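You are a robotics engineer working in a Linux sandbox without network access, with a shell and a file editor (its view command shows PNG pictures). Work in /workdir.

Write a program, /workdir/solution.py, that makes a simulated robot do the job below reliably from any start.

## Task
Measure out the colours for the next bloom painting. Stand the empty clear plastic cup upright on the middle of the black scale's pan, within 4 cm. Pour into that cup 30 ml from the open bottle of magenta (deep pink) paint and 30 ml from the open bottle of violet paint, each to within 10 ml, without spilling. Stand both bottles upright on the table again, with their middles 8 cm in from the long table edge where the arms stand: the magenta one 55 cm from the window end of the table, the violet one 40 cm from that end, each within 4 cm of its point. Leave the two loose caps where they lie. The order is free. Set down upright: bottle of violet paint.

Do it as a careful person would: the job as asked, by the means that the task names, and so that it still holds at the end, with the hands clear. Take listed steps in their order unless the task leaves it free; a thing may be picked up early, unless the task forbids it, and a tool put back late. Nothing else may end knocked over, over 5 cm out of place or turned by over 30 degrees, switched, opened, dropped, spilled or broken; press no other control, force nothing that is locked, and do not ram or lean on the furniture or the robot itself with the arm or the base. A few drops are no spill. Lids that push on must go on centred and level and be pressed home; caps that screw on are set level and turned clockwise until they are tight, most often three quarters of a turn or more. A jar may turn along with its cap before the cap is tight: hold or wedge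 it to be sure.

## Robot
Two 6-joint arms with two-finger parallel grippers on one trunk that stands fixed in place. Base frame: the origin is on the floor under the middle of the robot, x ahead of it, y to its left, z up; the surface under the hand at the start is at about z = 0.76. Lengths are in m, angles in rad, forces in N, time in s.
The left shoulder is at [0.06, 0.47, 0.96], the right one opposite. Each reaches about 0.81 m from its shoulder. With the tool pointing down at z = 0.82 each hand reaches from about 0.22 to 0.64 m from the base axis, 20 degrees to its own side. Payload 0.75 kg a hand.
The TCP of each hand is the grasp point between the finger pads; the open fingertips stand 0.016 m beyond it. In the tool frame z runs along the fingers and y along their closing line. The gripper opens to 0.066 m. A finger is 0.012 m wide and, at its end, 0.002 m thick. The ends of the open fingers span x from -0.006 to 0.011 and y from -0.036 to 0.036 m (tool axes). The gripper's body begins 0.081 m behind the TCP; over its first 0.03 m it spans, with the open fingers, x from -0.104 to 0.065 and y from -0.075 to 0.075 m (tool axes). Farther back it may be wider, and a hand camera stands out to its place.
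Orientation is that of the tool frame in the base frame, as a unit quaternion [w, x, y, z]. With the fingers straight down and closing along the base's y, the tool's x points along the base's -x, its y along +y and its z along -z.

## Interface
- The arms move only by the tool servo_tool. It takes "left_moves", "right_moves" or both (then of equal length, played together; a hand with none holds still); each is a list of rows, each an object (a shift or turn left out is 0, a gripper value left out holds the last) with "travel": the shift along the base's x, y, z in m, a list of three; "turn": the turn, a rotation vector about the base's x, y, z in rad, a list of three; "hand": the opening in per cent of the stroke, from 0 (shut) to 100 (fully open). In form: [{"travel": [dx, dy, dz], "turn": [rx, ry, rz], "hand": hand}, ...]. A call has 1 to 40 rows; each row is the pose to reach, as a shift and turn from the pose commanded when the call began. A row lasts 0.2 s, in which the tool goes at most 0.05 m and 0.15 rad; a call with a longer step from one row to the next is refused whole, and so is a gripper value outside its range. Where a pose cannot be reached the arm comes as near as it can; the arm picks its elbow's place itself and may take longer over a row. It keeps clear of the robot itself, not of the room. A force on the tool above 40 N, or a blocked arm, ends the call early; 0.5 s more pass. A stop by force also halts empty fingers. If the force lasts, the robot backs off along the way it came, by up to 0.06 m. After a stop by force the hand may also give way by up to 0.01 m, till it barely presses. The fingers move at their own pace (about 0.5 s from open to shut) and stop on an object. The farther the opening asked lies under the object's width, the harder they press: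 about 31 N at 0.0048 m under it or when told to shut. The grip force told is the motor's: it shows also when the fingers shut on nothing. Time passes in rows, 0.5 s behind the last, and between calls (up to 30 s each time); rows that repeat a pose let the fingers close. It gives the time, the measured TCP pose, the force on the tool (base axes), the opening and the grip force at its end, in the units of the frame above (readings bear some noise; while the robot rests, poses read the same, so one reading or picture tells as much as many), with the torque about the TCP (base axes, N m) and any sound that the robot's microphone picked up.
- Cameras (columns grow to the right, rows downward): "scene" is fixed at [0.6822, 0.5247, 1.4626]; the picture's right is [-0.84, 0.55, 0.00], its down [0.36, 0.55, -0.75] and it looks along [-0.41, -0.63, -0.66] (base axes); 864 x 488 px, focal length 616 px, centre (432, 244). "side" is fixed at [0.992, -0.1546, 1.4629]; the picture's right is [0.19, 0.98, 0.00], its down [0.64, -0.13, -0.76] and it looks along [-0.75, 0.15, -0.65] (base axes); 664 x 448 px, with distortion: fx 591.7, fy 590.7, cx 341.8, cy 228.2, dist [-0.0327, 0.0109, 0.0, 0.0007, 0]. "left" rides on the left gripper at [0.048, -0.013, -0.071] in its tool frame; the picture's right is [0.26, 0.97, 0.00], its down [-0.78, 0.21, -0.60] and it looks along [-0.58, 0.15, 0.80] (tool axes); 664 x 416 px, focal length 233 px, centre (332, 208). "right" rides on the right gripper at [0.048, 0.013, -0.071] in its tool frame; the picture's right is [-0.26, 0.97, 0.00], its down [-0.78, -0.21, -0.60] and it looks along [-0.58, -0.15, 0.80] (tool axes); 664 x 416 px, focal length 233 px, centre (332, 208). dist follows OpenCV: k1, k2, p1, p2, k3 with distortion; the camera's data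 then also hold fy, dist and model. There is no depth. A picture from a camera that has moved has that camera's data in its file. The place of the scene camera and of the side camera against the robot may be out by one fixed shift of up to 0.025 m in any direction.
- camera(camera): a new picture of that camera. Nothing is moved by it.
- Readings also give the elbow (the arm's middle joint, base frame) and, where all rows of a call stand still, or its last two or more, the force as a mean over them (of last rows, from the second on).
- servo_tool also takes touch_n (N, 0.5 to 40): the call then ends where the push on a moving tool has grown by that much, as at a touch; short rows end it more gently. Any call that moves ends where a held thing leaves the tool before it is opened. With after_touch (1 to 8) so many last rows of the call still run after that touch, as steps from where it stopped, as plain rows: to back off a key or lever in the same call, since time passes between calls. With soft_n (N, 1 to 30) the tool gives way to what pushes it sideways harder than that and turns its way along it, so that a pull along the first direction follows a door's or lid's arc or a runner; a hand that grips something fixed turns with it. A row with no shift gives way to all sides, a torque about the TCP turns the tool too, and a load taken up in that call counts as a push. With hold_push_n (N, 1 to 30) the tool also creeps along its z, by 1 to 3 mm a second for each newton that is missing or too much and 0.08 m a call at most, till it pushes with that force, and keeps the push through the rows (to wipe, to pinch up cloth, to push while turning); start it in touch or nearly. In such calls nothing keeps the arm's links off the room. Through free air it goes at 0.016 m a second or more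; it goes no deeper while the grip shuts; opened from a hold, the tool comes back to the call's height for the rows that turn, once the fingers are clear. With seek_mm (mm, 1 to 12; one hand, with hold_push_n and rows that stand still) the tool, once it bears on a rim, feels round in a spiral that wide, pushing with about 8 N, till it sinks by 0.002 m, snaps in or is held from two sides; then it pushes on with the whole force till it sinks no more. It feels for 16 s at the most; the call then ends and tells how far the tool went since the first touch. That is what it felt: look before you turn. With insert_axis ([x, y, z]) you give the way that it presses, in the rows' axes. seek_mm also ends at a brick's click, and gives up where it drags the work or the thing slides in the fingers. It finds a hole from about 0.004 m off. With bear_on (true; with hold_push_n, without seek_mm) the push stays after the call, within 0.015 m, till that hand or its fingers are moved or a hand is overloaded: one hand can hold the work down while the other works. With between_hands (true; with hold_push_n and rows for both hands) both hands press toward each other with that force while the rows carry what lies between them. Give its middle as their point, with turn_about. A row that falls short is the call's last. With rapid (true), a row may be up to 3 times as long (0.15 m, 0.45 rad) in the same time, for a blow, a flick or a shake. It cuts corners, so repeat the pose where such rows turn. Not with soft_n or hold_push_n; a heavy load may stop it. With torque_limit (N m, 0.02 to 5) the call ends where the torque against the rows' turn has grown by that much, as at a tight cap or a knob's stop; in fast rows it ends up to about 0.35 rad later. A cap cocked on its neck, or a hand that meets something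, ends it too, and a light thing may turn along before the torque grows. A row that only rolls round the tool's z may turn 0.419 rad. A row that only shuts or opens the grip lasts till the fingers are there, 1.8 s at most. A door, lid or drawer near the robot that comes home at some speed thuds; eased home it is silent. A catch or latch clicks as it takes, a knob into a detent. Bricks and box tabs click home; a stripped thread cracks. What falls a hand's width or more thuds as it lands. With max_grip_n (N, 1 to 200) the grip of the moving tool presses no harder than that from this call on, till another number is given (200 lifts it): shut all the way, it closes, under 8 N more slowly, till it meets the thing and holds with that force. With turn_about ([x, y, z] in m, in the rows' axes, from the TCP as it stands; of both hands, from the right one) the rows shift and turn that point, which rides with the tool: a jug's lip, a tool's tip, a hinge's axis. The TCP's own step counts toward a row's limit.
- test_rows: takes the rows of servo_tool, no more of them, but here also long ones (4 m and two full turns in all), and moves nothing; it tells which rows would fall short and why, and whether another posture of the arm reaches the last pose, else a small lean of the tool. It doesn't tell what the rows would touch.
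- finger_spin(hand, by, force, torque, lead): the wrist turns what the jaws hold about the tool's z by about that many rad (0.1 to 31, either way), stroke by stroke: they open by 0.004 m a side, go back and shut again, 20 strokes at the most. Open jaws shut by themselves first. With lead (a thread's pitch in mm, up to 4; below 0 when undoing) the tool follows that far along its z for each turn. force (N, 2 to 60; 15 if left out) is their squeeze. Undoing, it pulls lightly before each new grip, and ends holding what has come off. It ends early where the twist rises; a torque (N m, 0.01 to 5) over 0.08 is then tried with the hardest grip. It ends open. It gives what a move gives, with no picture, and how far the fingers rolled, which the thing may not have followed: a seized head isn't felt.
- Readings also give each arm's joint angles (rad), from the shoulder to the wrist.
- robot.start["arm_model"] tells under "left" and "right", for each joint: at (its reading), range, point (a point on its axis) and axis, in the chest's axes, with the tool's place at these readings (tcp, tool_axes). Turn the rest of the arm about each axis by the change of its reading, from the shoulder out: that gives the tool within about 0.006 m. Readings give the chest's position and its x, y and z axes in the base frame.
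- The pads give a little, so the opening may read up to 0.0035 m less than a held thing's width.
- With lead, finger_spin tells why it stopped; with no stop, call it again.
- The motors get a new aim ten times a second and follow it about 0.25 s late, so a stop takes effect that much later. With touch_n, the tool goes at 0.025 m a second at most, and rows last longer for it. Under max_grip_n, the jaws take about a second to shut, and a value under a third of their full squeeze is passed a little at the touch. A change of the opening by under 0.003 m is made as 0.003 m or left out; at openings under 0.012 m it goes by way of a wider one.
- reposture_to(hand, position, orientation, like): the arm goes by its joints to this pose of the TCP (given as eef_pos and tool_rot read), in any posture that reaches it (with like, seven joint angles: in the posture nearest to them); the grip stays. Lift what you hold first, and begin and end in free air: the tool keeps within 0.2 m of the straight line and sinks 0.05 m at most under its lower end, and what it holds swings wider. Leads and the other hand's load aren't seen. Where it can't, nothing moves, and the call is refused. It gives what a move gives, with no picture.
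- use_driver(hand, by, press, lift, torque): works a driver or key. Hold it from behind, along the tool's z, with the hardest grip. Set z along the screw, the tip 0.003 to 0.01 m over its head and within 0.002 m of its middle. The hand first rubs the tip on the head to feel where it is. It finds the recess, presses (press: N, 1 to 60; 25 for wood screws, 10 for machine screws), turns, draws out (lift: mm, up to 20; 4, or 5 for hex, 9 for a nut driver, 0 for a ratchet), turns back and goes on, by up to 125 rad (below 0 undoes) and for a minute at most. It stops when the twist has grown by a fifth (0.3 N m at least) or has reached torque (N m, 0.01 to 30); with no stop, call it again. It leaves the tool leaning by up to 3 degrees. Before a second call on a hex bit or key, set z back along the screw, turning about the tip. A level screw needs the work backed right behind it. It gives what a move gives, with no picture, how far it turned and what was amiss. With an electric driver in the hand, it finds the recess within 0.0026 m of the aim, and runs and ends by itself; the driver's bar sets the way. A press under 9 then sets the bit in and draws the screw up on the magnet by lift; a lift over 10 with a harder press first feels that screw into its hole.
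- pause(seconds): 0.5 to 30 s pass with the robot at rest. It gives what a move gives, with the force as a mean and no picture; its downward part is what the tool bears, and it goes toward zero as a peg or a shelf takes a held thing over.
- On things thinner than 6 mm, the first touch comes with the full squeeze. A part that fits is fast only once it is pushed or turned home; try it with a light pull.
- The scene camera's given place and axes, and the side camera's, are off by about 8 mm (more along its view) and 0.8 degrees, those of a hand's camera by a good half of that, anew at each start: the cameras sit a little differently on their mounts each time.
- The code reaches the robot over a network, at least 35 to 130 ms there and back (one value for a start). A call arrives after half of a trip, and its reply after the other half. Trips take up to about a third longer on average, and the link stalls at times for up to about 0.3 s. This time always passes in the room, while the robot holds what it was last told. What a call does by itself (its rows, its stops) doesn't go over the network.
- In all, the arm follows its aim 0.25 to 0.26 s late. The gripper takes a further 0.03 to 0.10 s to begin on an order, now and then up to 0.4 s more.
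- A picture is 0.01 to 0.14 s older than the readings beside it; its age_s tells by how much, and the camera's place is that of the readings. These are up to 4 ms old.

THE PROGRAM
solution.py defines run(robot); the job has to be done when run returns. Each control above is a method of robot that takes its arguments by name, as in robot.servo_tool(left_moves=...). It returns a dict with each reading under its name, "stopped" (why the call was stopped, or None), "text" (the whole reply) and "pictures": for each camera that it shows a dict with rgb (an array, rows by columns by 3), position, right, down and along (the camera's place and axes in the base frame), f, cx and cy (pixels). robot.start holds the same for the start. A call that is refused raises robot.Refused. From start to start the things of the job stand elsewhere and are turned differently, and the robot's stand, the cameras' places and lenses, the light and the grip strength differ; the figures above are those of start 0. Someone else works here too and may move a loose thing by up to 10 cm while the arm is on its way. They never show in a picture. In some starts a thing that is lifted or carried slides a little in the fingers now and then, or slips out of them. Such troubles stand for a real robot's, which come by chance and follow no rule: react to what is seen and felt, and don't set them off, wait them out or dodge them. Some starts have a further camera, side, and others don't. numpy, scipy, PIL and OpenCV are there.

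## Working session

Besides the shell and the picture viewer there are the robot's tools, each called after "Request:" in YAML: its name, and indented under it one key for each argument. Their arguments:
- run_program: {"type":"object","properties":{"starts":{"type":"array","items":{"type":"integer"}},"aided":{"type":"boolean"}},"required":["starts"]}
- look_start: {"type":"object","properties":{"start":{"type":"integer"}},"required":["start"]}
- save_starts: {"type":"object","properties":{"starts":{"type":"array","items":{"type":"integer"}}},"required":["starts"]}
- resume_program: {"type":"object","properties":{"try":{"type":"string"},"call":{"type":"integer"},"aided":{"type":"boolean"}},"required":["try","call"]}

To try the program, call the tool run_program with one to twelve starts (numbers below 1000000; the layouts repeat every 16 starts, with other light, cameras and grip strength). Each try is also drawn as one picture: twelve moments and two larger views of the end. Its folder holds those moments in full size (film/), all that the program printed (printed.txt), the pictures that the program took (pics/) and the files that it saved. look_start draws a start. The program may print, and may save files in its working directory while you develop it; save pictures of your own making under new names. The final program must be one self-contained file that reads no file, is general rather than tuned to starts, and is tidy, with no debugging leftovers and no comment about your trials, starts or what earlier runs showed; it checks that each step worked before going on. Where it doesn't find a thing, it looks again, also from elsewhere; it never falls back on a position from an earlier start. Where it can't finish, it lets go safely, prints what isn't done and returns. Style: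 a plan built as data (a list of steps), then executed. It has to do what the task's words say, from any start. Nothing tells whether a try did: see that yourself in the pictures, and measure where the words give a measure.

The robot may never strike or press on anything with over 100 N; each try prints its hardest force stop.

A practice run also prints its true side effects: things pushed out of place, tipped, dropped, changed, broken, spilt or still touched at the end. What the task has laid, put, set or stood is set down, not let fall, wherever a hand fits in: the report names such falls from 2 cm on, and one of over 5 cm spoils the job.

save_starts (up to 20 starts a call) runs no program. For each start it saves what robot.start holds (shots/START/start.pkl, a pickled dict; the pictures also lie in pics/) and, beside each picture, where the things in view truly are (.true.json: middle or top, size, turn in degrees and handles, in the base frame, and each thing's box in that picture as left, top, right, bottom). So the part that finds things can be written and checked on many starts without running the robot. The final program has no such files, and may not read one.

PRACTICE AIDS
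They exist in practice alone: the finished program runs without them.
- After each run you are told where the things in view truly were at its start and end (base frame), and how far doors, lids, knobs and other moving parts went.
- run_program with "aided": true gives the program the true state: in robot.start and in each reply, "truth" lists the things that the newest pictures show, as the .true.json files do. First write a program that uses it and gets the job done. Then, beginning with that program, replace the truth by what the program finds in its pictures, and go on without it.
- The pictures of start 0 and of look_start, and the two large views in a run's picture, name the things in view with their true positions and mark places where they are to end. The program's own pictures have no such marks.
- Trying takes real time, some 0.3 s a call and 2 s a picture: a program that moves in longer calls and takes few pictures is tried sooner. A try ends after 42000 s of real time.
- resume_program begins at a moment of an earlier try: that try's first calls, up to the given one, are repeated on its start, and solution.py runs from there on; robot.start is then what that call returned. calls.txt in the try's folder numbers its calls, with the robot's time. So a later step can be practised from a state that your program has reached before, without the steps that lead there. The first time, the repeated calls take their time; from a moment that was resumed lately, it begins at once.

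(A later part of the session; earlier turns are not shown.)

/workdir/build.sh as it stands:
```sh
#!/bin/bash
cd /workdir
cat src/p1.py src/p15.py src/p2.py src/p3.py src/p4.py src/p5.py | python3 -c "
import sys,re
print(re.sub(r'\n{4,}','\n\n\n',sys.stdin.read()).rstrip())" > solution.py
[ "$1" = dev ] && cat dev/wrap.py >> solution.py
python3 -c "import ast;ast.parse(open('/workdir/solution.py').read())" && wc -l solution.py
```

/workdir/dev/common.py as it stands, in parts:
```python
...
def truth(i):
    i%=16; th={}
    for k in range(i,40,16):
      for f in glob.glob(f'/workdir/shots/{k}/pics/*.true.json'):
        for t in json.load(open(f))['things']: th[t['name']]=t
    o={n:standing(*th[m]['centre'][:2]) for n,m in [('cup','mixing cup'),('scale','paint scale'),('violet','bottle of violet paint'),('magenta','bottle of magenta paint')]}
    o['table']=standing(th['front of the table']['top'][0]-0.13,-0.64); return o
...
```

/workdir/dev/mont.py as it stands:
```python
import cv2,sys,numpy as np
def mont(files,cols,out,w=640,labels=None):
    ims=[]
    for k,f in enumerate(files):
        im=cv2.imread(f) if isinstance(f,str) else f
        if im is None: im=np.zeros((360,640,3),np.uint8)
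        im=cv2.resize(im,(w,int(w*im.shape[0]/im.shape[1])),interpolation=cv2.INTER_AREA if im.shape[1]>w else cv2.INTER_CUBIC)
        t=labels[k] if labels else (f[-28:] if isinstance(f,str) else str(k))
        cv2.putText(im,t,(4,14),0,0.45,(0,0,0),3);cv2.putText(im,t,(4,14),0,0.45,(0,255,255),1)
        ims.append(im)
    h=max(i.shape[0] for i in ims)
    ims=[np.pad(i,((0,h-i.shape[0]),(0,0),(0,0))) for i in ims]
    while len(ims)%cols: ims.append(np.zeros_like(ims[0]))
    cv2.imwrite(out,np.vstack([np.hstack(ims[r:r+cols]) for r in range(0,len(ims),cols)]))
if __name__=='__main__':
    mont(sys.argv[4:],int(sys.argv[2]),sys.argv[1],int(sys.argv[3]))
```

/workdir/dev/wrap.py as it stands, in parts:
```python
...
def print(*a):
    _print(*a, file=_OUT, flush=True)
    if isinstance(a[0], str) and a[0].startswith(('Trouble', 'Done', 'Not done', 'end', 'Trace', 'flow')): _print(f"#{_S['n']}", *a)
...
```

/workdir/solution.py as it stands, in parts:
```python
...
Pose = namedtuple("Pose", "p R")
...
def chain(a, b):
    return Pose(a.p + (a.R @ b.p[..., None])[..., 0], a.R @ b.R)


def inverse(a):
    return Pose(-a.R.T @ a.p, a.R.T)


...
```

```bash
cd /workdir && export OMP_NUM_THREADS=1 OPENBLAS_NUM_THREADS=1; cat > dev/t54.py <<'EOF'
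exec(open('/workdir/dev/common.py').read())
from collections import defaultdict
mount=Pose(np.array([0.048,0.013,-0.071]),Rotation.from_matrix(np.column_stack([[-0.26,0.97,0],[-0.78,-0.21,-0.6],[-0.58,-0.15,0.8]])).as_matrix())
out=defaultdict(list)
for D in sorted(sum((glob.glob('/workdir/runs/%s_*'%t) for t in sys.argv[1:]),[])):
    st=int(D.split('start')[1]); goal=truth(st)['table'].p[:2]+[0.08,0.40]; last=None; pour=None
    for f in sorted(glob.glob(D+'/pics/*_right.json'),key=lambda f:int(os.path.basename(f).split('_')[0])):
        d=json.load(open(f)); t=chain(Pose(np.array(d['position']),Rotation.from_matrix(np.column_stack([d[k] for k in('right','down','along')])).as_matrix()),inverse(mount)); z=t.R[:,2]
        if np.linalg.norm(t.p[:2]-goal)<0.03 and t.p[2]<0.88: last=math.degrees(math.atan2(z[1],z[0]))
        if pour is None and abs(t.R[2,1])>0.55 and z[2]>-0.45 and np.hypot(t.p[0]-.44,t.p[1]-.1)<.15: pour=round(math.degrees(math.atan2(z[1],z[0])))
    if last is not None: out[15*round(last/15)].append(f'{st}(pour {pour})' if pour is not None and pour<50 else str(st))
for k in sorted(out): print(k,len(out[k]),[s for s in out[k] if 'pour' in s or k<50])
EOF
python3 dev/t54.py 027 033 035 038 042 043 044; ./build.sh && python3 dev/lint.py; md5sum solution.py; cp solution.py dev/solution_049.py
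```

```text
-45 13 ['215(pour 30)', '222(pour 30)', '311(pour 30)', '312(pour 30)', '315(pour 30)', '407(pour 30)', '411(pour 30)', '519(pour 37)', '522(pour 30)', '526(pour 38)', '619(pour 30)', '615(pour 37)', '712(pour 30)']
-30 1 ['714(pour 30)']
15 8 ['211(pour 30)', '218(pour 30)', '307(pour 30)', '403(pour 30)', '410(pour 30)', '513(pour 30)', '617(pour 30)', '611(pour 30)']
30 2 ['515(pour 30)', '618(pour 30)']
60 4 []
75 27 []
90 17 []
1595 solution.py
unused local rings angles
unused local between_fingers view
unused local between_fingers gap
unused local cells pose
unused local searches yaw
unused local agreed self
unused local agreed centre
unused local near radius
unused local expect_load views
unused local locate closer
unused local send base
unused local follow at
unused local room without
unused local stances room
unused local stances opening
unused globals {'run', 'LABEL_TOP'}
Trouble unused methods []
View unused methods []
Eyes unused methods []
Gauge unused methods []
Arm unused methods []
Job unused methods ['pick', 'place', 'pour']
stored only set()
23c8858a6cd474e40309021d12fb27e7  solution.py
```

Request:
run_program:
  starts: [718]

```text
start 718: the program ran to its end; ended at 267 s after 441 calls; force stops 0; side effects: none; picture: runs/049_start718/film.png
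truly, at the start (base frame, m): mixing cup middle [0.487, 0.401, 0.796], turned -36.0 degrees; paint scale pan top [0.428, 0.103, 0.778], turned -90.0 degrees; bottle of magenta paint middle [0.482, 0.271, 0.834], turned -120.0 degrees; front of the table top [0.39, -0.17, 0.76], turned -90.0 degrees; bottle of violet paint middle [0.397, -0.176, 0.834], turned 68.0 degrees; paint scale middle [0.41, 0.103, 0.769], turned -90.0 degrees; lid middle [0.35, 0.4, 0.769], turned -90.0 degrees; paint scale tare button middle [0.324, 0.048, 0.779], slid to -0.0 (shut 0.0, open 0.002); lid middle [0.35, -0.35, 0.769], turned -90.0 degrees; spirit level middle [0.535, -0.277, 0.786], turned -90.0 degrees
truly, at the end (base frame, m): mixing cup middle [0.422, 0.112, 0.814], turned -80.0 degrees; paint scale pan top [0.428, 0.103, 0.778], turned -90.0 degrees; bottle of magenta paint middle [0.332, -0.091, 0.834], turned -151.0 degrees; front of the table top [0.39, -0.17, 0.76], turned -90.0 degrees; bottle of violet paint middle [0.338, -0.237, 0.834], turned 67.0 degrees; lid middle [0.35, -0.35, 0.769], turned -90.0 degrees; lid middle [0.35, 0.4, 0.769], turned -90.0 degrees; spirit level middle [0.535, -0.277, 0.786], turned -90.0 degrees; paint scale middle [0.41, 0.103, 0.769], turned -90.0 degrees; paint scale tare button middle [0.324, 0.048, 0.779], slid to -0.0 (shut 0.0, open 0.002)
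truly, parts that move: paint scale tare button slides from 0 (shut) to 2 (open) mm: -0 at the start, -0 to -0 on the way, -0 at the end; paint tray turns from 0 (shut) to 360 (open) degrees: 0 at the start, 0 to 0 on the way, 0 at the end; dial turns from 0 (shut) to 355 (open) degrees: 0 at the start, 0 to 0 on the way, 0 at the end; medium pump slides from 0 (shut) to 13 (open) mm: -0 at the start, -0 to -0 on the way, -0 at the end
Trouble: the right arm stopped short: stopped in row 9 (right hand): the held thing left the tool; the commanded pose is now the measured one.
Done: 35 g of violet, 34 g of magenta in the cup.
```

View /workdir/runs/049_start718/film.png

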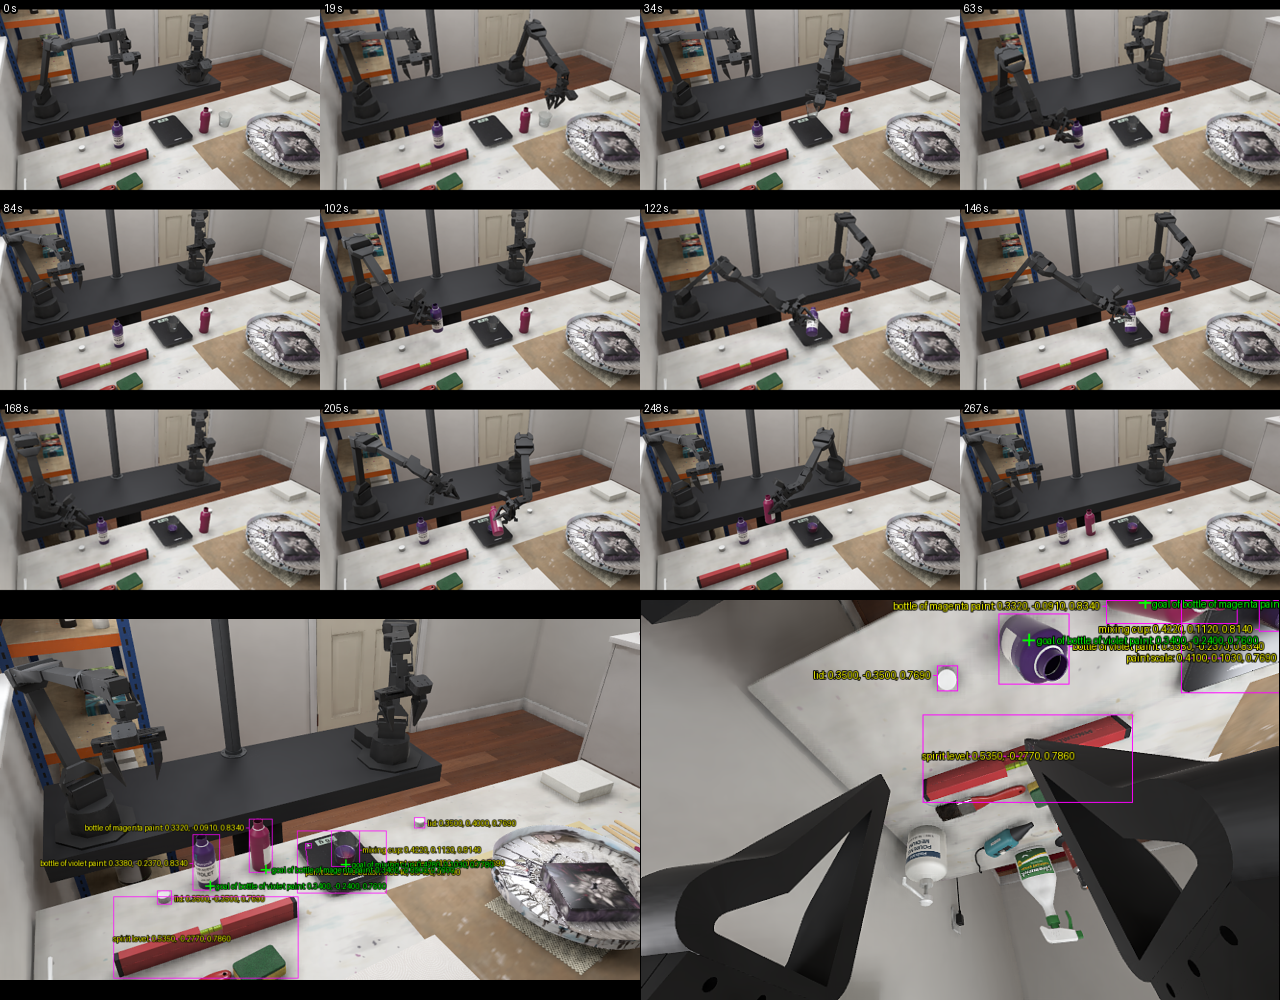

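```bash
cd /workdir && md5sum solution.py; export OMP_NUM_THREADS=1; python3 dev/t51.py 049
```

```text
23c8858a6cd474e40309021d12fb27e7  solution.py
14 718 l: least 1.25 cup 1.25 pour 1.60 p17 y-83 | r: least 1.00 cup 0.00 pour 1.29 p8 y35
```

Request:
run_program:
  starts: [801,803,805,806,807,808,809,810,811,812,813,814]

```text
start 801: the program ran to its end; ended at 294 s after 417 calls; force stops 0; side effects: none; picture: runs/050_start801/film.png
truly, at the start (base frame, m): mixing cup middle [0.371, 0.276, 0.796], turned -84.0 degrees; paint scale pan top [0.428, 0.109, 0.778], turned -90.0 degrees; bottle of magenta paint middle [0.42, 0.384, 0.834], turned -99.0 degrees; front of the table top [0.39, -0.17, 0.76], turned -90.0 degrees; bottle of violet paint middle [0.446, -0.071, 0.834], turned -151.0 degrees; paint scale tare button middle [0.324, 0.054, 0.779], slid to -0.0 (shut 0.0, open 0.002); lid middle [0.35, 0.4, 0.769], turned -90.0 degrees; paint scale middle [0.41, 0.109, 0.769], turned -90.0 degrees; lid middle [0.35, -0.35, 0.769], turned -90.0 degrees
truly, at the end (base frame, m): mixing cup middle [0.438, 0.102, 0.814], turned -81.0 degrees; paint scale pan top [0.428, 0.109, 0.778], turned -90.0 degrees; bottle of magenta paint middle [0.339, -0.091, 0.834], turned -130.0 degrees; front of the table top [0.39, -0.17, 0.76], turned -90.0 degrees; bottle of violet paint middle [0.337, -0.236, 0.834], turned 97.0 degrees; lid middle [0.35, -0.35, 0.769], turned -90.0 degrees; lid middle [0.35, 0.4, 0.769], turned -90.0 degrees; spirit level middle [0.535, -0.271, 0.786], turned -90.0 degrees; paint scale middle [0.41, 0.109, 0.769], turned -90.0 degrees; paint scale tare button middle [0.324, 0.054, 0.779], slid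 to -0.0 (shut 0.0, open 0.002)
truly, parts that move: paint scale tare button slides from 0 (shut) to 2 (open) mm: -0 at the start, -0 to -0 on the way, -0 at the end; dial turns from 0 (shut) to 355 (open) degrees: 0 at the start, 0 to 0 on the way, 0 at the end; medium pump slides from 0 (shut) to 13 (open) mm: -0 at the start, -0 to -0 on the way, -0 at the end; blower switch slides from 0 (shut) to 14 (open) mm: 0 at the start, 0 to 0 on the way, 0 at the end; gas knob of the torch turns from 0 (shut) to 90 (open) degrees: 0 at the start, 0 to 0 on the way, 0 at the end; paint tray turns from 0 (shut) to 360 (open) degrees: 0 at the start, 0 to 0 on the way, 0 at the end
Trouble: the cup is not where it was.
Done: 34 g of violet, 33 g of magenta in the cup.

start 803: the program ran to its end; ended at 241 s after 394 calls; force stops 0; side effects: none; picture: runs/050_start803/film.png
truly, at the start (base frame, m): mixing cup middle [0.416, 0.318, 0.796], turned 83.0 degrees; paint scale pan top [0.428, 0.103, 0.778], turned -90.0 degrees; bottle of magenta paint middle [0.296, 0.318, 0.834], turned -73.0 degrees; front of the table top [0.39, -0.17, 0.76], turned -90.0 degrees; bottle of violet paint middle [0.415, -0.127, 0.834], turned 161.0 degrees; paint scale tare button middle [0.324, 0.048, 0.779], slid to -0.0 (shut 0.0, open 0.002); lid middle [0.35, 0.4, 0.769], turned -90.0 degrees; paint scale middle [0.41, 0.103, 0.769], turned -90.0 degrees; spirit level middle [0.535, -0.277, 0.786], turned -90.0 degrees; lid middle [0.35, -0.35, 0.769], turned -90.0 degrees; sponge middle [0.66, -0.21, 0.776]
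truly, at the end (base frame, m): mixing cup middle [0.432, 0.113, 0.814], turned 55.0 degrees; paint scale pan top [0.428, 0.103, 0.778], turned -90.0 degrees; bottle of magenta paint middle [0.337, -0.09, 0.834], turned -88.0 degrees; front of the table top [0.39, -0.17, 0.76], turned -90.0 degrees; bottle of violet paint middle [0.325, -0.221, 0.834], turned 57.0 degrees; paint scale tare button middle [0.324, 0.048, 0.779], slid to -0.0 (shut 0.0, open 0.002); paint scale middle [0.41, 0.103, 0.769], turned -90.0 degrees; lid middle [0.35, -0.35, 0.769], turned -90.0 degrees; lid middle [0.35, 0.4, 0.769], turned -90.0 degrees; spirit level middle [0.535, -0.277, 0.786], turned -90.0 degrees
truly, parts that move: paint scale tare button slides from 0 (shut) to 2 (open) mm: -0 at the start, -0 to -0 on the way, -0 at the end; paint tray turns from 0 (shut) to 360 (open) degrees: 0 at the start, 0 to 0 on the way, 0 at the end; dial turns from 0 (shut) to 355 (open) degrees: 0 at the start, 0 to 0 on the way, 0 at the end; medium pump slides from 0 (shut) to 13 (open) mm: -0 at the start, -0 to -0 on the way, -0 at the end
Done: 37 g of violet, 34 g of magenta in the cup.

start 805: the program ran to its end; ended at 256 s after 390 calls; force stops 0; side effects: none; picture: runs/050_start805/film.png
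truly, at the start (base frame, m): mixing cup middle [0.502, 0.252, 0.796], turned -78.0 degrees; paint scale pan top [0.466, 0.07, 0.778], turned -90.0 degrees; bottle of magenta paint middle [0.285, 0.171, 0.834], turned 112.0 degrees; front of the table top [0.39, -0.17, 0.76], turned -90.0 degrees; bottle of violet paint middle [0.425, -0.163, 0.834], turned 55.0 degrees; paint scale tare button middle [0.362, 0.015, 0.779], slid to -0.0 (shut 0.0, open 0.002); paint scale middle [0.448, 0.07, 0.769], turned -90.0 degrees; lid middle [0.35, -0.35, 0.769], turned -90.0 degrees; lid middle [0.35, 0.4, 0.769], turned -90.0 degrees
truly, at the end (base frame, m): mixing cup middle [0.462, 0.071, 0.814], turned -84.0 degrees; paint scale pan top [0.466, 0.07, 0.778], turned -90.0 degrees; bottle of magenta paint middle [0.334, -0.096, 0.834], turned 110.0 degrees; front of the table top [0.39, -0.17, 0.76], turned -90.0 degrees; bottle of violet paint middle [0.335, -0.238, 0.834], turned 65.0 degrees; lid middle [0.35, -0.35, 0.769], turned -90.0 degrees; paint scale tare button middle [0.362, 0.015, 0.779], slid to -0.0 (shut 0.0, open 0.002); lid middle [0.35, 0.4, 0.769], turned -90.0 degrees; paint scale middle [0.448, 0.07, 0.769], turned -90.0 degrees; spirit level middle [0.573, -0.31, 0.786], turned -90.0 degrees
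truly, parts that move: paint scale tare button slides from 0 (shut) to 2 (open) mm: -0 at the start, -0 to -0 on the way, -0 at the end; paint tray turns from 0 (shut) to 360 (open) degrees: 0 at the start, 0 to 0 on the way, 0 at the end; dial turns from 0 (shut) to 355 (open) degrees: 0 at the start, 0 to 0 on the way, 0 at the end; medium pump slides from 0 (shut) to 13 (open) mm: -0 at the start, -0 to -0 on the way, -0 at the end; blower switch slides from 0 (shut) to 14 (open) mm: 0 at the start, 0 to 0 on the way, 0 at the end; gas knob of the torch turns from 0 (shut) to 90 (open) degrees: 0 at the start, 0 to 0 on the way, 0 at the end; igniter of the torch slides from 0 (shut) to 4 (open) mm: -0 at the start, -0 to -0 on the way, -0 at the end
Done: 34 g of violet, 33 g of magenta in the cup.

start 806: the program ran to its end; ended at 245 s after 420 calls; force stops 0; side effects: none; picture: runs/050_start806/film.png
truly, at the start (base frame, m): mixing cup middle [0.411, 0.298, 0.796], turned -91.0 degrees; paint scale pan top [0.428, 0.101, 0.778], turned -90.0 degrees; bottle of magenta paint middle [0.302, 0.279, 0.834], turned -96.0 degrees; front of the table top [0.39, -0.17, 0.76], turned -90.0 degrees; bottle of violet paint middle [0.468, -0.217, 0.834], turned -86.0 degrees; paint scale tare button middle [0.324, 0.046, 0.779], slid to -0.0 (shut 0.0, open 0.002); paint scale middle [0.41, 0.101, 0.769], turned -90.0 degrees; lid middle [0.35, 0.4, 0.769], turned -90.0 degrees; lid middle [0.35, -0.35, 0.769], turned -90.0 degrees; spirit level middle [0.535, -0.279, 0.786], turned -90.0 degrees
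truly, at the end (base frame, m): mixing cup middle [0.421, 0.117, 0.814], turned -126.0 degrees; paint scale pan top [0.428, 0.101, 0.778], turned -90.0 degrees; bottle of magenta paint middle [0.333, -0.093, 0.834], turned -109.0 degrees; front of the table top [0.39, -0.17, 0.76], turned -90.0 degrees; bottle of violet paint middle [0.336, -0.231, 0.834], turned -74.0 degrees; lid middle [0.35, -0.35, 0.769], turned -90.0 degrees; paint scale tare button middle [0.324, 0.046, 0.779], slid to -0.0 (shut 0.0, open 0.002); paint scale middle [0.41, 0.101, 0.769], turned -90.0 degrees; lid middle [0.35, 0.4, 0.769], turned -90.0 degrees; spirit level middle [0.535, -0.279, 0.786], turned -90.0 degrees
truly, parts that move: paint scale tare button slides from 0 (shut) to 2 (open) mm: -0 at the start, -0 to -0 on the way, -0 at the end; paint tray turns from 0 (shut) to 360 (open) degrees: 0 at the start, 0 to 0 on the way, 0 at the end; medium pump slides from 0 (shut) to 13 (open) mm: -0 at the start, -0 to -0 on the way, -0 at the end; dial turns from 0 (shut) to 355 (open) degrees: 0 at the start, 0 to 0 on the way, 0 at the end; blower switch slides from 0 (shut) to 14 (open) mm: 0 at the start, 0 to 0 on the way, 0 at the end
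Done: 34 g of violet, 35 g of magenta in the cup.

start 807: the program ran to its end; ended at 238 s after 351 calls; force stops 0; side effects: none; picture: runs/050_start807/film.png
truly, at the start (base frame, m): mixing cup middle [0.513, 0.265, 0.796], turned -173.0 degrees; paint scale pan top [0.428, 0.127, 0.778], turned -90.0 degrees; bottle of magenta paint middle [0.445, 0.38, 0.834], turned 115.0 degrees; front of the table top [0.39, -0.17, 0.76], turned -90.0 degrees; bottle of violet paint middle [0.413, -0.137, 0.834], turned -178.0 degrees; paint scale tare button middle [0.324, 0.072, 0.779], slid to -0.0 (shut 0.0, open 0.002); paint scale middle [0.41, 0.127, 0.769], turned -90.0 degrees; lid middle [0.35, 0.4, 0.769], turned -90.0 degrees; lid middle [0.35, -0.35, 0.769], turned -90.0 degrees; spirit level middle [0.535, -0.253, 0.786], turned -90.0 degrees
truly, at the end (base frame, m): mixing cup middle [0.426, 0.127, 0.814], turned 175.0 degrees; paint scale pan top [0.428, 0.127, 0.778], turned -90.0 degrees; bottle of magenta paint middle [0.337, -0.096, 0.834], turned 71.0 degrees; front of the table top [0.39, -0.17, 0.76], turned -90.0 degrees; bottle of violet paint middle [0.328, -0.229, 0.834], turned 68.0 degrees; paint scale tare button middle [0.324, 0.072, 0.779], slid to -0.0 (shut 0.0, open 0.002); paint scale middle [0.41, 0.127, 0.769], turned -90.0 degrees; lid middle [0.35, -0.35, 0.769], turned -90.0 degrees; lid middle [0.35, 0.4, 0.769], turned -90.0 degrees; spirit level middle [0.535, -0.253, 0.786], turned -90.0 degrees
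truly, parts that move: paint scale tare button slides from 0 (shut) to 2 (open) mm: -0 at the start, -0 to -0 on the way, -0 at the end; paint tray turns from 0 (shut) to 360 (open) degrees: 0 at the start, 0 to 0 on the way, 0 at the end; dial turns from 0 (shut) to 355 (open) degrees: 0 at the start, 0 to 0 on the way, 0 at the end; medium pump slides from 0 (shut) to 13 (open) mm: -0 at the start, -0 to -0 on the way, -0 at the end; blower switch slides from 0 (shut) to 14 (open) mm: 0 at the start, 0 to 0 on the way, 0 at the end
Done: 35 g of violet, 35 g of magenta in the cup.

start 808: the program ran to its end; ended at 295 s after 394 calls; force stops 0; side effects: none; picture: runs/050_start808/film.png
truly, at the start (base frame, m): mixing cup middle [0.515, 0.292, 0.796], turned -6.0 degrees; paint scale pan top [0.428, 0.113, 0.778], turned -90.0 degrees; bottle of magenta paint middle [0.289, 0.314, 0.834], turned 158.0 degrees; front of the table top [0.39, -0.17, 0.76], turned -90.0 degrees; bottle of violet paint middle [0.455, -0.126, 0.834], turned -8.0 degrees; paint scale tare button middle [0.324, 0.058, 0.779], slid to -0.0 (shut 0.0, open 0.002); lid middle [0.35, 0.4, 0.769], turned -90.0 degrees; paint scale middle [0.41, 0.113, 0.769], turned -90.0 degrees; lid middle [0.35, -0.35, 0.769], turned -90.0 degrees; spirit level middle [0.535, -0.267, 0.786], turned -90.0 degrees
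truly, at the end (base frame, m): mixing cup middle [0.428, 0.108, 0.814], turned -23.0 degrees; paint scale pan top [0.428, 0.113, 0.778], turned -90.0 degrees; bottle of magenta paint middle [0.336, -0.094, 0.834], turned 143.0 degrees; front of the table top [0.39, -0.17, 0.76], turned -90.0 degrees; bottle of violet paint middle [0.343, -0.238, 0.834], turned -3.0 degrees; paint scale tare button middle [0.324, 0.058, 0.779], slid to -0.0 (shut 0.0, open 0.002); paint scale middle [0.41, 0.113, 0.769], turned -90.0 degrees; lid middle [0.35, -0.35, 0.769], turned -90.0 degrees; lid middle [0.35, 0.4, 0.769], turned -90.0 degrees; spirit level middle [0.535, -0.267, 0.786], turned -90.0 degrees
truly, parts that move: paint scale tare button slides from 0 (shut) to 2 (open) mm: -0 at the start, -0 to -0 on the way, -0 at the end; paint tray turns from 0 (shut) to 360 (open) degrees: 0 at the start, 0 to 0 on the way, 0 at the end; dial turns from 0 (shut) to 355 (open) degrees: 0 at the start, 0 to 0 on the way, 0 at the end; medium pump slides from 0 (shut) to 13 (open) mm: -0 at the start, -0 to -0 on the way, -0 at the end; blower switch slides from 0 (shut) to 14 (open) mm: 0 at the start, 0 to 0 on the way, 0 at the end
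Done: 33 g of violet, 34 g of magenta in the cup.

start 809: the program ran to its end; ended at 255 s after 391 calls; force stops 0; side effects: none; picture: runs/050_start809/film.png
truly, at the start (base frame, m): mixing cup middle [0.494, 0.313, 0.796], turned 14.0 degrees; paint scale pan top [0.428, 0.11, 0.778], turned -90.0 degrees; bottle of magenta paint middle [0.352, 0.32, 0.834], turned 96.0 degrees; front of the table top [0.39, -0.17, 0.76], turned -90.0 degrees; bottle of violet paint middle [0.45, -0.166, 0.834], turned 128.0 degrees; paint scale tare button middle [0.324, 0.055, 0.779], slid to -0.0 (shut 0.0, open 0.002); paint scale middle [0.41, 0.11, 0.769], turned -90.0 degrees; spirit level middle [0.535, -0.27, 0.786], turned -90.0 degrees; lid middle [0.35, -0.35, 0.769], turned -90.0 degrees; lid middle [0.35, 0.4, 0.769], turned -90.0 degrees; sponge middle [0.66, -0.21, 0.776]
truly, at the end (base frame, m): mixing cup middle [0.425, 0.107, 0.814], turned 0.0 degrees; paint scale pan top [0.428, 0.11, 0.778], turned -90.0 degrees; bottle of magenta paint middle [0.333, -0.095, 0.834], turned 71.0 degrees; front of the table top [0.39, -0.17, 0.76], turned -90.0 degrees; bottle of violet paint middle [0.33, -0.238, 0.834], turned 27.0 degrees; paint scale tare button middle [0.324, 0.055, 0.779], slid to -0.0 (shut 0.0, open 0.002); lid middle [0.35, -0.35, 0.769], turned -90.0 degrees; paint scale middle [0.41, 0.11, 0.769], turned -90.0 degrees; lid middle [0.35, 0.4, 0.769], turned -90.0 degrees; spirit level middle [0.535, -0.27, 0.786], turned -90.0 degrees
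truly, parts that move: paint scale tare button slides from 0 (shut) to 2 (open) mm: -0 at the start, -0 to -0 on the way, -0 at the end; paint tray turns from 0 (shut) to 360 (open) degrees: 0 at the start, 0 to 0 on the way, 0 at the end; medium pump slides from 0 (shut) to 13 (open) mm: -0 at the start, -0 to -0 on the way, -0 at the end; dial turns from 0 (shut) to 355 (open) degrees: 0 at the start, 0 to 0 on the way, 0 at the end; blower switch slides from 0 (shut) to 14 (open) mm: 0 at the start, 0 to 0 on the way, 0 at the end
Done: 34 g of violet, 33 g of magenta in the cup.

start 810: the program ran to its end; ended at 269 s after 431 calls; force stops 0; side effects: none; picture: runs/050_start810/film.png
truly, at the start (base frame, m): mixing cup middle [0.483, 0.334, 0.796], turned 27.0 degrees; paint scale pan top [0.428, 0.106, 0.778], turned -90.0 degrees; bottle of magenta paint middle [0.292, 0.341, 0.834], turned 175.0 degrees; front of the table top [0.39, -0.17, 0.76], turned -90.0 degrees; bottle of violet paint middle [0.442, -0.101, 0.834], turned 152.0 degrees; paint scale tare button middle [0.324, 0.051, 0.779], slid to -0.0 (shut 0.0, open 0.002); paint scale middle [0.41, 0.106, 0.769], turned -90.0 degrees; spirit level middle [0.535, -0.274, 0.786], turned -90.0 degrees; lid middle [0.35, -0.35, 0.769], turned -90.0 degrees; lid middle [0.35, 0.4, 0.769], turned -90.0 degrees; sponge middle [0.66, -0.21, 0.776]
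truly, at the end (base frame, m): mixing cup middle [0.428, 0.12, 0.814], turned -6.0 degrees; paint scale pan top [0.428, 0.106, 0.778], turned -90.0 degrees; bottle of magenta paint middle [0.333, -0.078, 0.834], turned 169.0 degrees; front of the table top [0.39, -0.17, 0.76], turned -90.0 degrees; bottle of violet paint middle [0.338, -0.223, 0.834], turned 45.0 degrees; paint scale tare button middle [0.324, 0.051, 0.779], slid to -0.0 (shut 0.0, open 0.002); lid middle [0.35, -0.35, 0.769], turned -90.0 degrees; paint scale middle [0.41, 0.106, 0.769], turned -90.0 degrees; lid middle [0.35, 0.4, 0.769], turned -90.0 degrees; spirit level middle [0.535, -0.274, 0.786], turned -90.0 degrees
truly, parts that move: paint scale tare button slides from 0 (shut) to 2 (open) mm: -0 at the start, -0 to -0 on the way, -0 at the end; paint tray turns from 0 (shut) to 360 (open) degrees: 0 at the start, 0 to 0 on the way, 0 at the end; dial turns from 0 (shut) to 355 (open) degrees: 0 at the start, 0 to 0 on the way, 0 at the end; blower switch slides from 0 (shut) to 14 (open) mm: 0 at the start, 0 to 0 on the way, 0 at the end
Done: 34 g of violet, 34 g of magenta in the cup.

start 811: the program ran to its end; ended at 259 s after 375 calls; force stops 0; side effects: none; picture: runs/050_start811/film.png
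truly, at the start (base frame, m): mixing cup middle [0.525, 0.343, 0.796], turned 1.0 degrees; paint scale pan top [0.428, 0.114, 0.778], turned -90.0 degrees; bottle of magenta paint middle [0.386, 0.324, 0.834], turned 101.0 degrees; front of the table top [0.39, -0.17, 0.76], turned -90.0 degrees; bottle of violet paint middle [0.444, -0.192, 0.834], turned -162.0 degrees; paint scale tare button middle [0.324, 0.059, 0.779], slid to -0.0 (shut 0.0, open 0.002); paint scale middle [0.41, 0.114, 0.769], turned -90.0 degrees; lid middle [0.35, 0.4, 0.769], turned -90.0 degrees; spirit level middle [0.535, -0.266, 0.786], turned -90.0 degrees; lid middle [0.35, -0.35, 0.769], turned -90.0 degrees; sponge middle [0.66, -0.21, 0.776]
truly, at the end (base frame, m): mixing cup middle [0.432, 0.121, 0.814], turned -41.0 degrees; paint scale pan top [0.428, 0.114, 0.778], turned -90.0 degrees; bottle of magenta paint middle [0.337, -0.094, 0.834], turned 69.0 degrees; front of the table top [0.39, -0.17, 0.76], turned -90.0 degrees; bottle of violet paint middle [0.337, -0.24, 0.834], turned 93.0 degrees; paint scale tare button middle [0.324, 0.059, 0.779], slid to -0.0 (shut 0.0, open 0.002); paint scale middle [0.41, 0.114, 0.769], turned -90.0 degrees; lid middle [0.35, -0.35, 0.769], turned -90.0 degrees; lid middle [0.35, 0.4, 0.769], turned -90.0 degrees; spirit level middle [0.535, -0.266, 0.786], turned -90.0 degrees
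truly, parts that move: paint scale tare button slides from 0 (shut) to 2 (open) mm: -0 at the start, -0 to -0 on the way, -0 at the end; paint tray turns from 0 (shut) to 360 (open) degrees: 0 at the start, 0 to 0 on the way, 0 at the end; medium pump slides from 0 (shut) to 13 (open) mm: -0 at the start, -0 to -0 on the way, -0 at the end; dial turns from 0 (shut) to 355 (open) degrees: 0 at the start, 0 to 0 on the way, 0 at the end; blower switch slides from 0 (shut) to 14 (open) mm: 0 at the start, 0 to 0 on the way, 0 at the end
Done: 34 g of violet, 33 g of magenta in the cup.

start 812: the program ran to its end; ended at 288 s after 452 calls; force stops 0; side effects: none; picture: runs/050_start812/film.png
truly, at the start (base frame, m): mixing cup middle [0.484, 0.293, 0.796], turned 99.0 degrees; paint scale pan top [0.463, 0.07, 0.778], turned -90.0 degrees; bottle of magenta paint middle [0.379, 0.228, 0.834], turned -146.0 degrees; front of the table top [0.39, -0.17, 0.76], turned -90.0 degrees; bottle of violet paint middle [0.443, -0.103, 0.834], turned 66.0 degrees; paint scale tare button middle [0.359, 0.015, 0.779], slid to -0.0 (shut 0.0, open 0.002); paint scale middle [0.445, 0.07, 0.769], turned -90.0 degrees; lid middle [0.35, 0.4, 0.769], turned -90.0 degrees; lid middle [0.35, -0.35, 0.769], turned -90.0 degrees; spirit level middle [0.57, -0.31, 0.786], turned -90.0 degrees; sponge middle [0.66, -0.21, 0.776]
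truly, at the end (base frame, m): mixing cup middle [0.458, 0.06, 0.814], turned 80.0 degrees; paint scale pan top [0.463, 0.07, 0.778], turned -90.0 degrees; bottle of magenta paint middle [0.334, -0.1, 0.834], turned -160.0 degrees; front of the table top [0.39, -0.17, 0.76], turned -90.0 degrees; bottle of violet paint middle [0.329, -0.245, 0.834], turned 66.0 degrees; lid middle [0.35, -0.35, 0.769], turned -90.0 degrees; lid middle [0.35, 0.4, 0.769], turned -90.0 degrees; spirit level middle [0.57, -0.31, 0.786], turned -90.0 degrees; paint scale middle [0.445, 0.07, 0.769], turned -90.0 degrees; paint scale tare button middle [0.359, 0.015, 0.779], slid to -0.0 (shut 0.0, open 0.002)
truly, parts that move: paint scale tare button slides from 0 (shut) to 2 (open) mm: -0 at the start, -0 to -0 on the way, -0 at the end; paint tray turns from 0 (shut) to 360 (open) degrees: 0 at the start, 0 to 0 on the way, 0 at the end; dial turns from 0 (shut) to 355 (open) degrees: 0 at the start, 0 to 0 on the way, 0 at the end; blower switch slides from 0 (shut) to 14 (open) mm: 0 at the start, 0 to 0 on the way, 0 at the end; medium pump slides from 0 (shut) to 13 (open) mm: -0 at the start, -0 to -0 on the way, -0 at the end; gas knob of the torch turns from 0 (shut) to 90 (open) degrees: 0 at the start, 0 to 0 on the way, 0 at the end; igniter of the torch slides from 0 (shut) to 4 (open) mm: -0 at the start, -0 to -0 on the way, -0 at the end
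Trouble: the right arm stopped short: stopped in row 8 (right hand): the held thing left the tool; the commanded pose is now the measured one.
Done: 34 g of violet, 35 g of magenta in the cup.

start 813: the program ran to its end; ended at 277 s after 405 calls; force stops 0; side effects: none; picture: runs/050_start813/film.png
truly, at the start (base frame, m): mixing cup middle [0.458, 0.366, 0.796], turned -82.0 degrees; paint scale pan top [0.386, 0.07, 0.778], turned -90.0 degrees; bottle of magenta paint middle [0.338, 0.257, 0.834], turned -94.0 degrees; front of the table top [0.39, -0.17, 0.76], turned -90.0 degrees; bottle of violet paint middle [0.384, -0.167, 0.834], turned -37.0 degrees; paint scale tare button middle [0.282, 0.015, 0.779], slid to -0.0 (shut 0.0, open 0.002); paint scale middle [0.368, 0.07, 0.769], turned -90.0 degrees; lid middle [0.35, 0.4, 0.769], turned -90.0 degrees; spirit level middle [0.493, -0.31, 0.786], turned -90.0 degrees; lid middle [0.35, -0.35, 0.769], turned -90.0 degrees; sponge middle [0.66, -0.21, 0.776]
truly, at the end (base frame, m): mixing cup middle [0.386, 0.079, 0.814], turned -133.0 degrees; paint scale pan top [0.386, 0.07, 0.778], turned -90.0 degrees; bottle of magenta paint middle [0.333, -0.085, 0.834], turned 175.0 degrees; front of the table top [0.39, -0.17, 0.76], turned -90.0 degrees; bottle of violet paint middle [0.334, -0.231, 0.834], turned -37.0 degrees; lid middle [0.35, -0.35, 0.769], turned -90.0 degrees; paint scale middle [0.368, 0.07, 0.769], turned -90.0 degrees; paint scale tare button middle [0.282, 0.015, 0.779], slid to -0.0 (shut 0.0, open 0.002); lid middle [0.35, 0.4, 0.769], turned -90.0 degrees; spirit level middle [0.493, -0.31, 0.786], turned -90.0 degrees
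truly, parts that move: paint scale tare button slides from 0 (shut) to 2 (open) mm: -0 at the start, -0 to -0 on the way, -0 at the end; paint tray turns from 0 (shut) to 360 (open) degrees: 0 at the start, 0 to 0 on the way, 0 at the end; dial turns from 0 (shut) to 355 (open) degrees: 0 at the start, 0 to 0 on the way, 0 at the end; medium pump slides from 0 (shut) to 13 (open) mm: -0 at the start, -0 to -0 on the way, -0 at the end
Done: 33 g of violet, 34 g of magenta in the cup.

start 814: the program ran to its end; ended at 256 s after 402 calls; force stops 0; side effects: none; picture: runs/050_start814/film.png
truly, at the start (base frame, m): mixing cup middle [0.487, 0.401, 0.796], turned -36.0 degrees; paint scale pan top [0.428, 0.103, 0.778], turned -90.0 degrees; bottle of magenta paint middle [0.482, 0.271, 0.834], turned -120.0 degrees; front of the table top [0.39, -0.17, 0.76], turned -90.0 degrees; bottle of violet paint middle [0.397, -0.176, 0.834], turned 68.0 degrees; paint scale tare button middle [0.324, 0.048, 0.779], slid to -0.0 (shut 0.0, open 0.002); paint scale middle [0.41, 0.103, 0.769], turned -90.0 degrees; lid middle [0.35, 0.4, 0.769], turned -90.0 degrees; lid middle [0.35, -0.35, 0.769], turned -90.0 degrees
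truly, at the end (base frame, m): mixing cup middle [0.423, 0.123, 0.814], turned -104.0 degrees; paint scale pan top [0.428, 0.103, 0.778], turned -90.0 degrees; bottle of magenta paint middle [0.333, -0.088, 0.834], turned -149.0 degrees; front of the table top [0.39, -0.17, 0.76], turned -90.0 degrees; bottle of violet paint middle [0.34, -0.234, 0.834], turned -46.0 degrees; lid middle [0.35, -0.35, 0.769], turned -90.0 degrees; lid middle [0.35, 0.4, 0.769], turned -90.0 degrees; spirit level middle [0.535, -0.277, 0.786], turned -90.0 degrees; paint scale middle [0.41, 0.103, 0.769], turned -90.0 degrees; paint scale tare button middle [0.324, 0.048, 0.779], slid to -0.0 (shut 0.0, open 0.002)
truly, parts that move: paint scale tare button slides from 0 (shut) to 2 (open) mm: -0 at the start, -0 to -0 on the way, -0 at the end; paint tray turns from 0 (shut) to 360 (open) degrees: 0 at the start, 0 to 0 on the way, 0 at the end; medium pump slides from 0 (shut) to 13 (open) mm: -0 at the start, -0 to -0 on the way, -0 at the end; blower switch slides from 0 (shut) to 14 (open) mm: 0 at the start, 0 to 0 on the way, 0 at the end; dial turns from 0 (shut) to 355 (open) degrees: 0 at the start, 0 to 0 on the way, 0 at the end
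Trouble: the cup is not where it was.
Done: 36 g of violet, 34 g of magenta in the cup.
```

```bash
cd /workdir && md5sum solution.py
```

```text
23c8858a6cd474e40309021d12fb27e7  solution.py
```

Request:
run_program:
  starts: [800,802,804,815]

```text
start 800: the program ran to its end; ended at 256 s after 370 calls; force stops 0; side effects: none; picture: runs/051_start800/film.png
truly, at the start (base frame, m): mixing cup middle [0.525, 0.169, 0.796], turned 78.0 degrees; paint scale pan top [0.37, 0.07, 0.778], turned -90.0 degrees; bottle of magenta paint middle [0.292, 0.25, 0.834], turned -90.0 degrees; front of the table top [0.39, -0.17, 0.76], turned -90.0 degrees; bottle of violet paint middle [0.381, -0.213, 0.834], turned -14.0 degrees; paint scale tare button middle [0.266, 0.015, 0.779], slid to -0.0 (shut 0.0, open 0.002); paint scale middle [0.352, 0.07, 0.769], turned -90.0 degrees; lid middle [0.35, 0.4, 0.769], turned -90.0 degrees; lid middle [0.35, -0.35, 0.769], turned -90.0 degrees; spirit level middle [0.477, -0.31, 0.786], turned -90.0 degrees
truly, at the end (base frame, m): mixing cup middle [0.372, 0.067, 0.814], turned 65.0 degrees; paint scale pan top [0.37, 0.07, 0.778], turned -90.0 degrees; bottle of magenta paint middle [0.337, -0.087, 0.834], turned -61.0 degrees; front of the table top [0.39, -0.17, 0.76], turned -90.0 degrees; bottle of violet paint middle [0.335, -0.234, 0.834], turned 1.0 degrees; paint scale middle [0.352, 0.07, 0.769], turned -90.0 degrees; lid middle [0.35, -0.35, 0.769], turned -90.0 degrees; paint scale tare button middle [0.266, 0.015, 0.779], slid to -0.0 (shut 0.0, open 0.002); lid middle [0.35, 0.4, 0.769], turned -90.0 degrees; spirit level middle [0.477, -0.31, 0.786], turned -90.0 degrees
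truly, parts that move: paint scale tare button slides from 0 (shut) to 2 (open) mm: -0 at the start, -0 to -0 on the way, -0 at the end; dial turns from 0 (shut) to 355 (open) degrees: 0 at the start, 0 to 0 on the way, 0 at the end; medium pump slides from 0 (shut) to 13 (open) mm: -0 at the start, -0 to -0 on the way, -0 at the end; blower switch slides from 0 (shut) to 14 (open) mm: 0 at the start, 0 to 0 on the way, 0 at the end
Done: 35 g of violet, 33 g of magenta in the cup.

start 802: the program ran to its end; ended at 350 s after 461 calls; force stops 0; side effects: none; picture: runs/051_start802/film.png
truly, at the start (base frame, m): mixing cup middle [0.438, 0.222, 0.796], turned -170.0 degrees; paint scale pan top [0.407, 0.07, 0.778], turned -90.0 degrees; bottle of magenta paint middle [0.263, 0.259, 0.834], turned 25.0 degrees; front of the table top [0.34, -0.17, 0.76], turned -90.0 degrees; bottle of violet paint middle [0.432, -0.181, 0.834], turned -27.0 degrees; paint scale tare button middle [0.303, 0.015, 0.779], slid to -0.0 (shut 0.0, open 0.002); paint scale middle [0.389, 0.07, 0.769], turned -90.0 degrees; lid middle [0.3, -0.35, 0.769], turned -90.0 degrees; spirit level middle [0.514, -0.31, 0.786], turned -90.0 degrees; lid middle [0.3, 0.4, 0.769], turned -90.0 degrees; sponge middle [0.61, -0.21, 0.776]
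truly, at the end (base frame, m): mixing cup middle [0.398, 0.08, 0.814], turned -153.0 degrees; paint scale pan top [0.407, 0.07, 0.778], turned -90.0 degrees; bottle of magenta paint middle [0.286, -0.089, 0.834], turned 40.0 degrees; front of the table top [0.34, -0.17, 0.76], turned -90.0 degrees; bottle of violet paint middle [0.283, -0.234, 0.834], turned -34.0 degrees; paint scale middle [0.389, 0.07, 0.769], turned -90.0 degrees; paint scale tare button middle [0.303, 0.015, 0.779], slid to -0.0 (shut 0.0, open 0.002); lid middle [0.3, -0.35, 0.769], turned -90.0 degrees; spirit level middle [0.514, -0.31, 0.786], turned -90.0 degrees; lid middle [0.3, 0.4, 0.769], turned -90.0 degrees; sponge middle [0.61, -0.21, 0.776]
truly, parts that move: paint scale tare button slides from 0 (shut) to 2 (open) mm: -0 at the start, -0 to -0 on the way, -0 at the end; dial turns from 0 (shut) to 355 (open) degrees: 0 at the start, 0 to 0 on the way, 0 at the end; blower switch slides from 0 (shut) to 14 (open) mm: 0 at the start, 0 to 0 on the way, 0 at the end; medium pump slides from 0 (shut) to 13 (open) mm: -0 at the start, -0 to -0 on the way, -0 at the end; gas knob of the torch turns from 0 (shut) to 90 (open) degrees: 0 at the start, 0 to 0 on the way, 0 at the end; spray cleaner trigger turns from 0 (shut) to 20 (open) degrees: -0 at the start, -0 to -0 on the way, -0 at the end; paint tray turns from 0 (shut) to 360 (open) degrees: 0 at the start, 0 to 0 on the way, 0 at the end
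Trouble: the right arm stopped short: stopped in row 8 (right hand): the held thing left the tool; the commanded pose is now the measured one.
Trouble: the violet has slid in the fingers.
Done: 34 g of violet, 34 g of magenta in the cup.

start 804: the program ran to its end; ended at 248 s after 408 calls; force stops 0; side effects: none; picture: runs/051_start804/film.png
truly, at the start (base frame, m): mixing cup middle [0.438, 0.212, 0.796], turned 96.0 degrees; paint scale pan top [0.333, 0.07, 0.778], turned -90.0 degrees; bottle of magenta paint middle [0.352, 0.333, 0.834], turned -67.0 degrees; front of the table top [0.34, -0.17, 0.76], turned -90.0 degrees; bottle of violet paint middle [0.367, -0.23, 0.834], turned 59.0 degrees; paint scale tare button middle [0.229, 0.015, 0.779], slid to -0.0 (shut 0.0, open 0.002); paint scale middle [0.315, 0.07, 0.769], turned -90.0 degrees; spirit level middle [0.44, -0.31, 0.786], turned -90.0 degrees; lid middle [0.3, 0.4, 0.769], turned -90.0 degrees; lid middle [0.3, -0.35, 0.769], turned -90.0 degrees; sponge middle [0.61, -0.21, 0.776]
truly, at the end (base frame, m): mixing cup middle [0.331, 0.075, 0.814], turned 67.0 degrees; paint scale pan top [0.333, 0.07, 0.778], turned -90.0 degrees; bottle of magenta paint middle [0.285, -0.095, 0.834], turned -106.0 degrees; front of the table top [0.34, -0.17, 0.76], turned -90.0 degrees; bottle of violet paint middle [0.284, -0.235, 0.834], turned 70.0 degrees; paint scale middle [0.315, 0.07, 0.769], turned -90.0 degrees; lid middle [0.3, -0.35, 0.769], turned -90.0 degrees; spirit level middle [0.44, -0.31, 0.786], turned -90.0 degrees; lid middle [0.3, 0.4, 0.769], turned -90.0 degrees; paint scale tare button middle [0.229, 0.015, 0.779], slid to -0.0 (shut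 0.0, open 0.002)
truly, parts that move: paint scale tare button slides from 0 (shut) to 2 (open) mm: -0 at the start, -0 to -0 on the way, -0 at the end; paint tray turns from 0 (shut) to 360 (open) degrees: 0 at the start, 0 to 0 on the way, 0 at the end; medium pump slides from 0 (shut) to 13 (open) mm: -0 at the start, -0 to -0 on the way, -0 at the end; dial turns from 0 (shut) to 355 (open) degrees: 0 at the start, 0 to 0 on the way, 0 at the end; blower switch slides from 0 (shut) to 14 (open) mm: 0 at the start, 0 to 0 on the way, 0 at the end; gas knob of the torch turns from 0 (shut) to 90 (open) degrees: 0 at the start, 0 to 0 on the way, 0 at the end; igniter of the torch slides from 0 (shut) to 4 (open) mm: -0 at the start, -0 to -0 on the way, -0 at the end
Done: 33 g of violet, 35 g of magenta in the cup.

start 815: the program ran to its end; ended at 269 s after 407 calls; force stops 0; side effects: none; picture: runs/051_start815/film.png
truly, at the start (base frame, m): mixing cup middle [0.471, 0.309, 0.796], turned 33.0 degrees; paint scale pan top [0.428, 0.038, 0.778], turned -90.0 degrees; bottle of magenta paint middle [0.367, 0.274, 0.834], turned -71.0 degrees; front of the table top [0.39, -0.17, 0.76], turned -90.0 degrees; bottle of violet paint middle [0.366, -0.165, 0.834], turned 174.0 degrees; paint scale tare button middle [0.324, -0.017, 0.779], slid to -0.0 (shut 0.0, open 0.002); paint scale middle [0.41, 0.038, 0.769], turned -90.0 degrees; lid middle [0.35, 0.4, 0.769], turned -90.0 degrees; lid middle [0.35, -0.35, 0.769], turned -90.0 degrees
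truly, at the end (base frame, m): mixing cup middle [0.437, 0.045, 0.814], turned 4.0 degrees; paint scale pan top [0.428, 0.038, 0.778], turned -90.0 degrees; bottle of magenta paint middle [0.335, -0.105, 0.834], turned -87.0 degrees; front of the table top [0.39, -0.17, 0.76], turned -90.0 degrees; bottle of violet paint middle [0.337, -0.239, 0.834], turned 174.0 degrees; lid middle [0.35, -0.35, 0.769], turned -90.0 degrees; lid middle [0.35, 0.4, 0.769], turned -90.0 degrees; paint scale tare button middle [0.324, -0.017, 0.779], slid to -0.0 (shut 0.0, open 0.002); paint scale middle [0.41, 0.038, 0.769], turned -90.0 degrees; spirit level middle [0.535, -0.342, 0.786], turned -90.0 degrees
truly, parts that move: paint scale tare button slides from 0 (shut) to 2 (open) mm: -0 at the start, -0 to -0 on the way, -0 at the end; paint tray turns from 0 (shut) to 360 (open) degrees: 0 at the start, 0 to 0 on the way, 0 at the end; dial turns from 0 (shut) to 355 (open) degrees: 0 at the start, 0 to 0 on the way, 0 at the end; medium pump slides from 0 (shut) to 13 (open) mm: -0 at the start, -0 to -0 on the way, -0 at the end; gas knob of the torch turns from 0 (shut) to 90 (open) degrees: 0 at the start, 0 to 0 on the way, 0 at the end; igniter of the torch slides from 0 (shut) to 4 (open) mm: -0 at the start, -0 to -0 on the way, -0 at the end; blower switch slides from 0 (shut) to 14 (open) mm: 0 at the start, 0 to 0 on the way, 0 at the end
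Done: 34 g of violet, 33 g of magenta in the cup.
```

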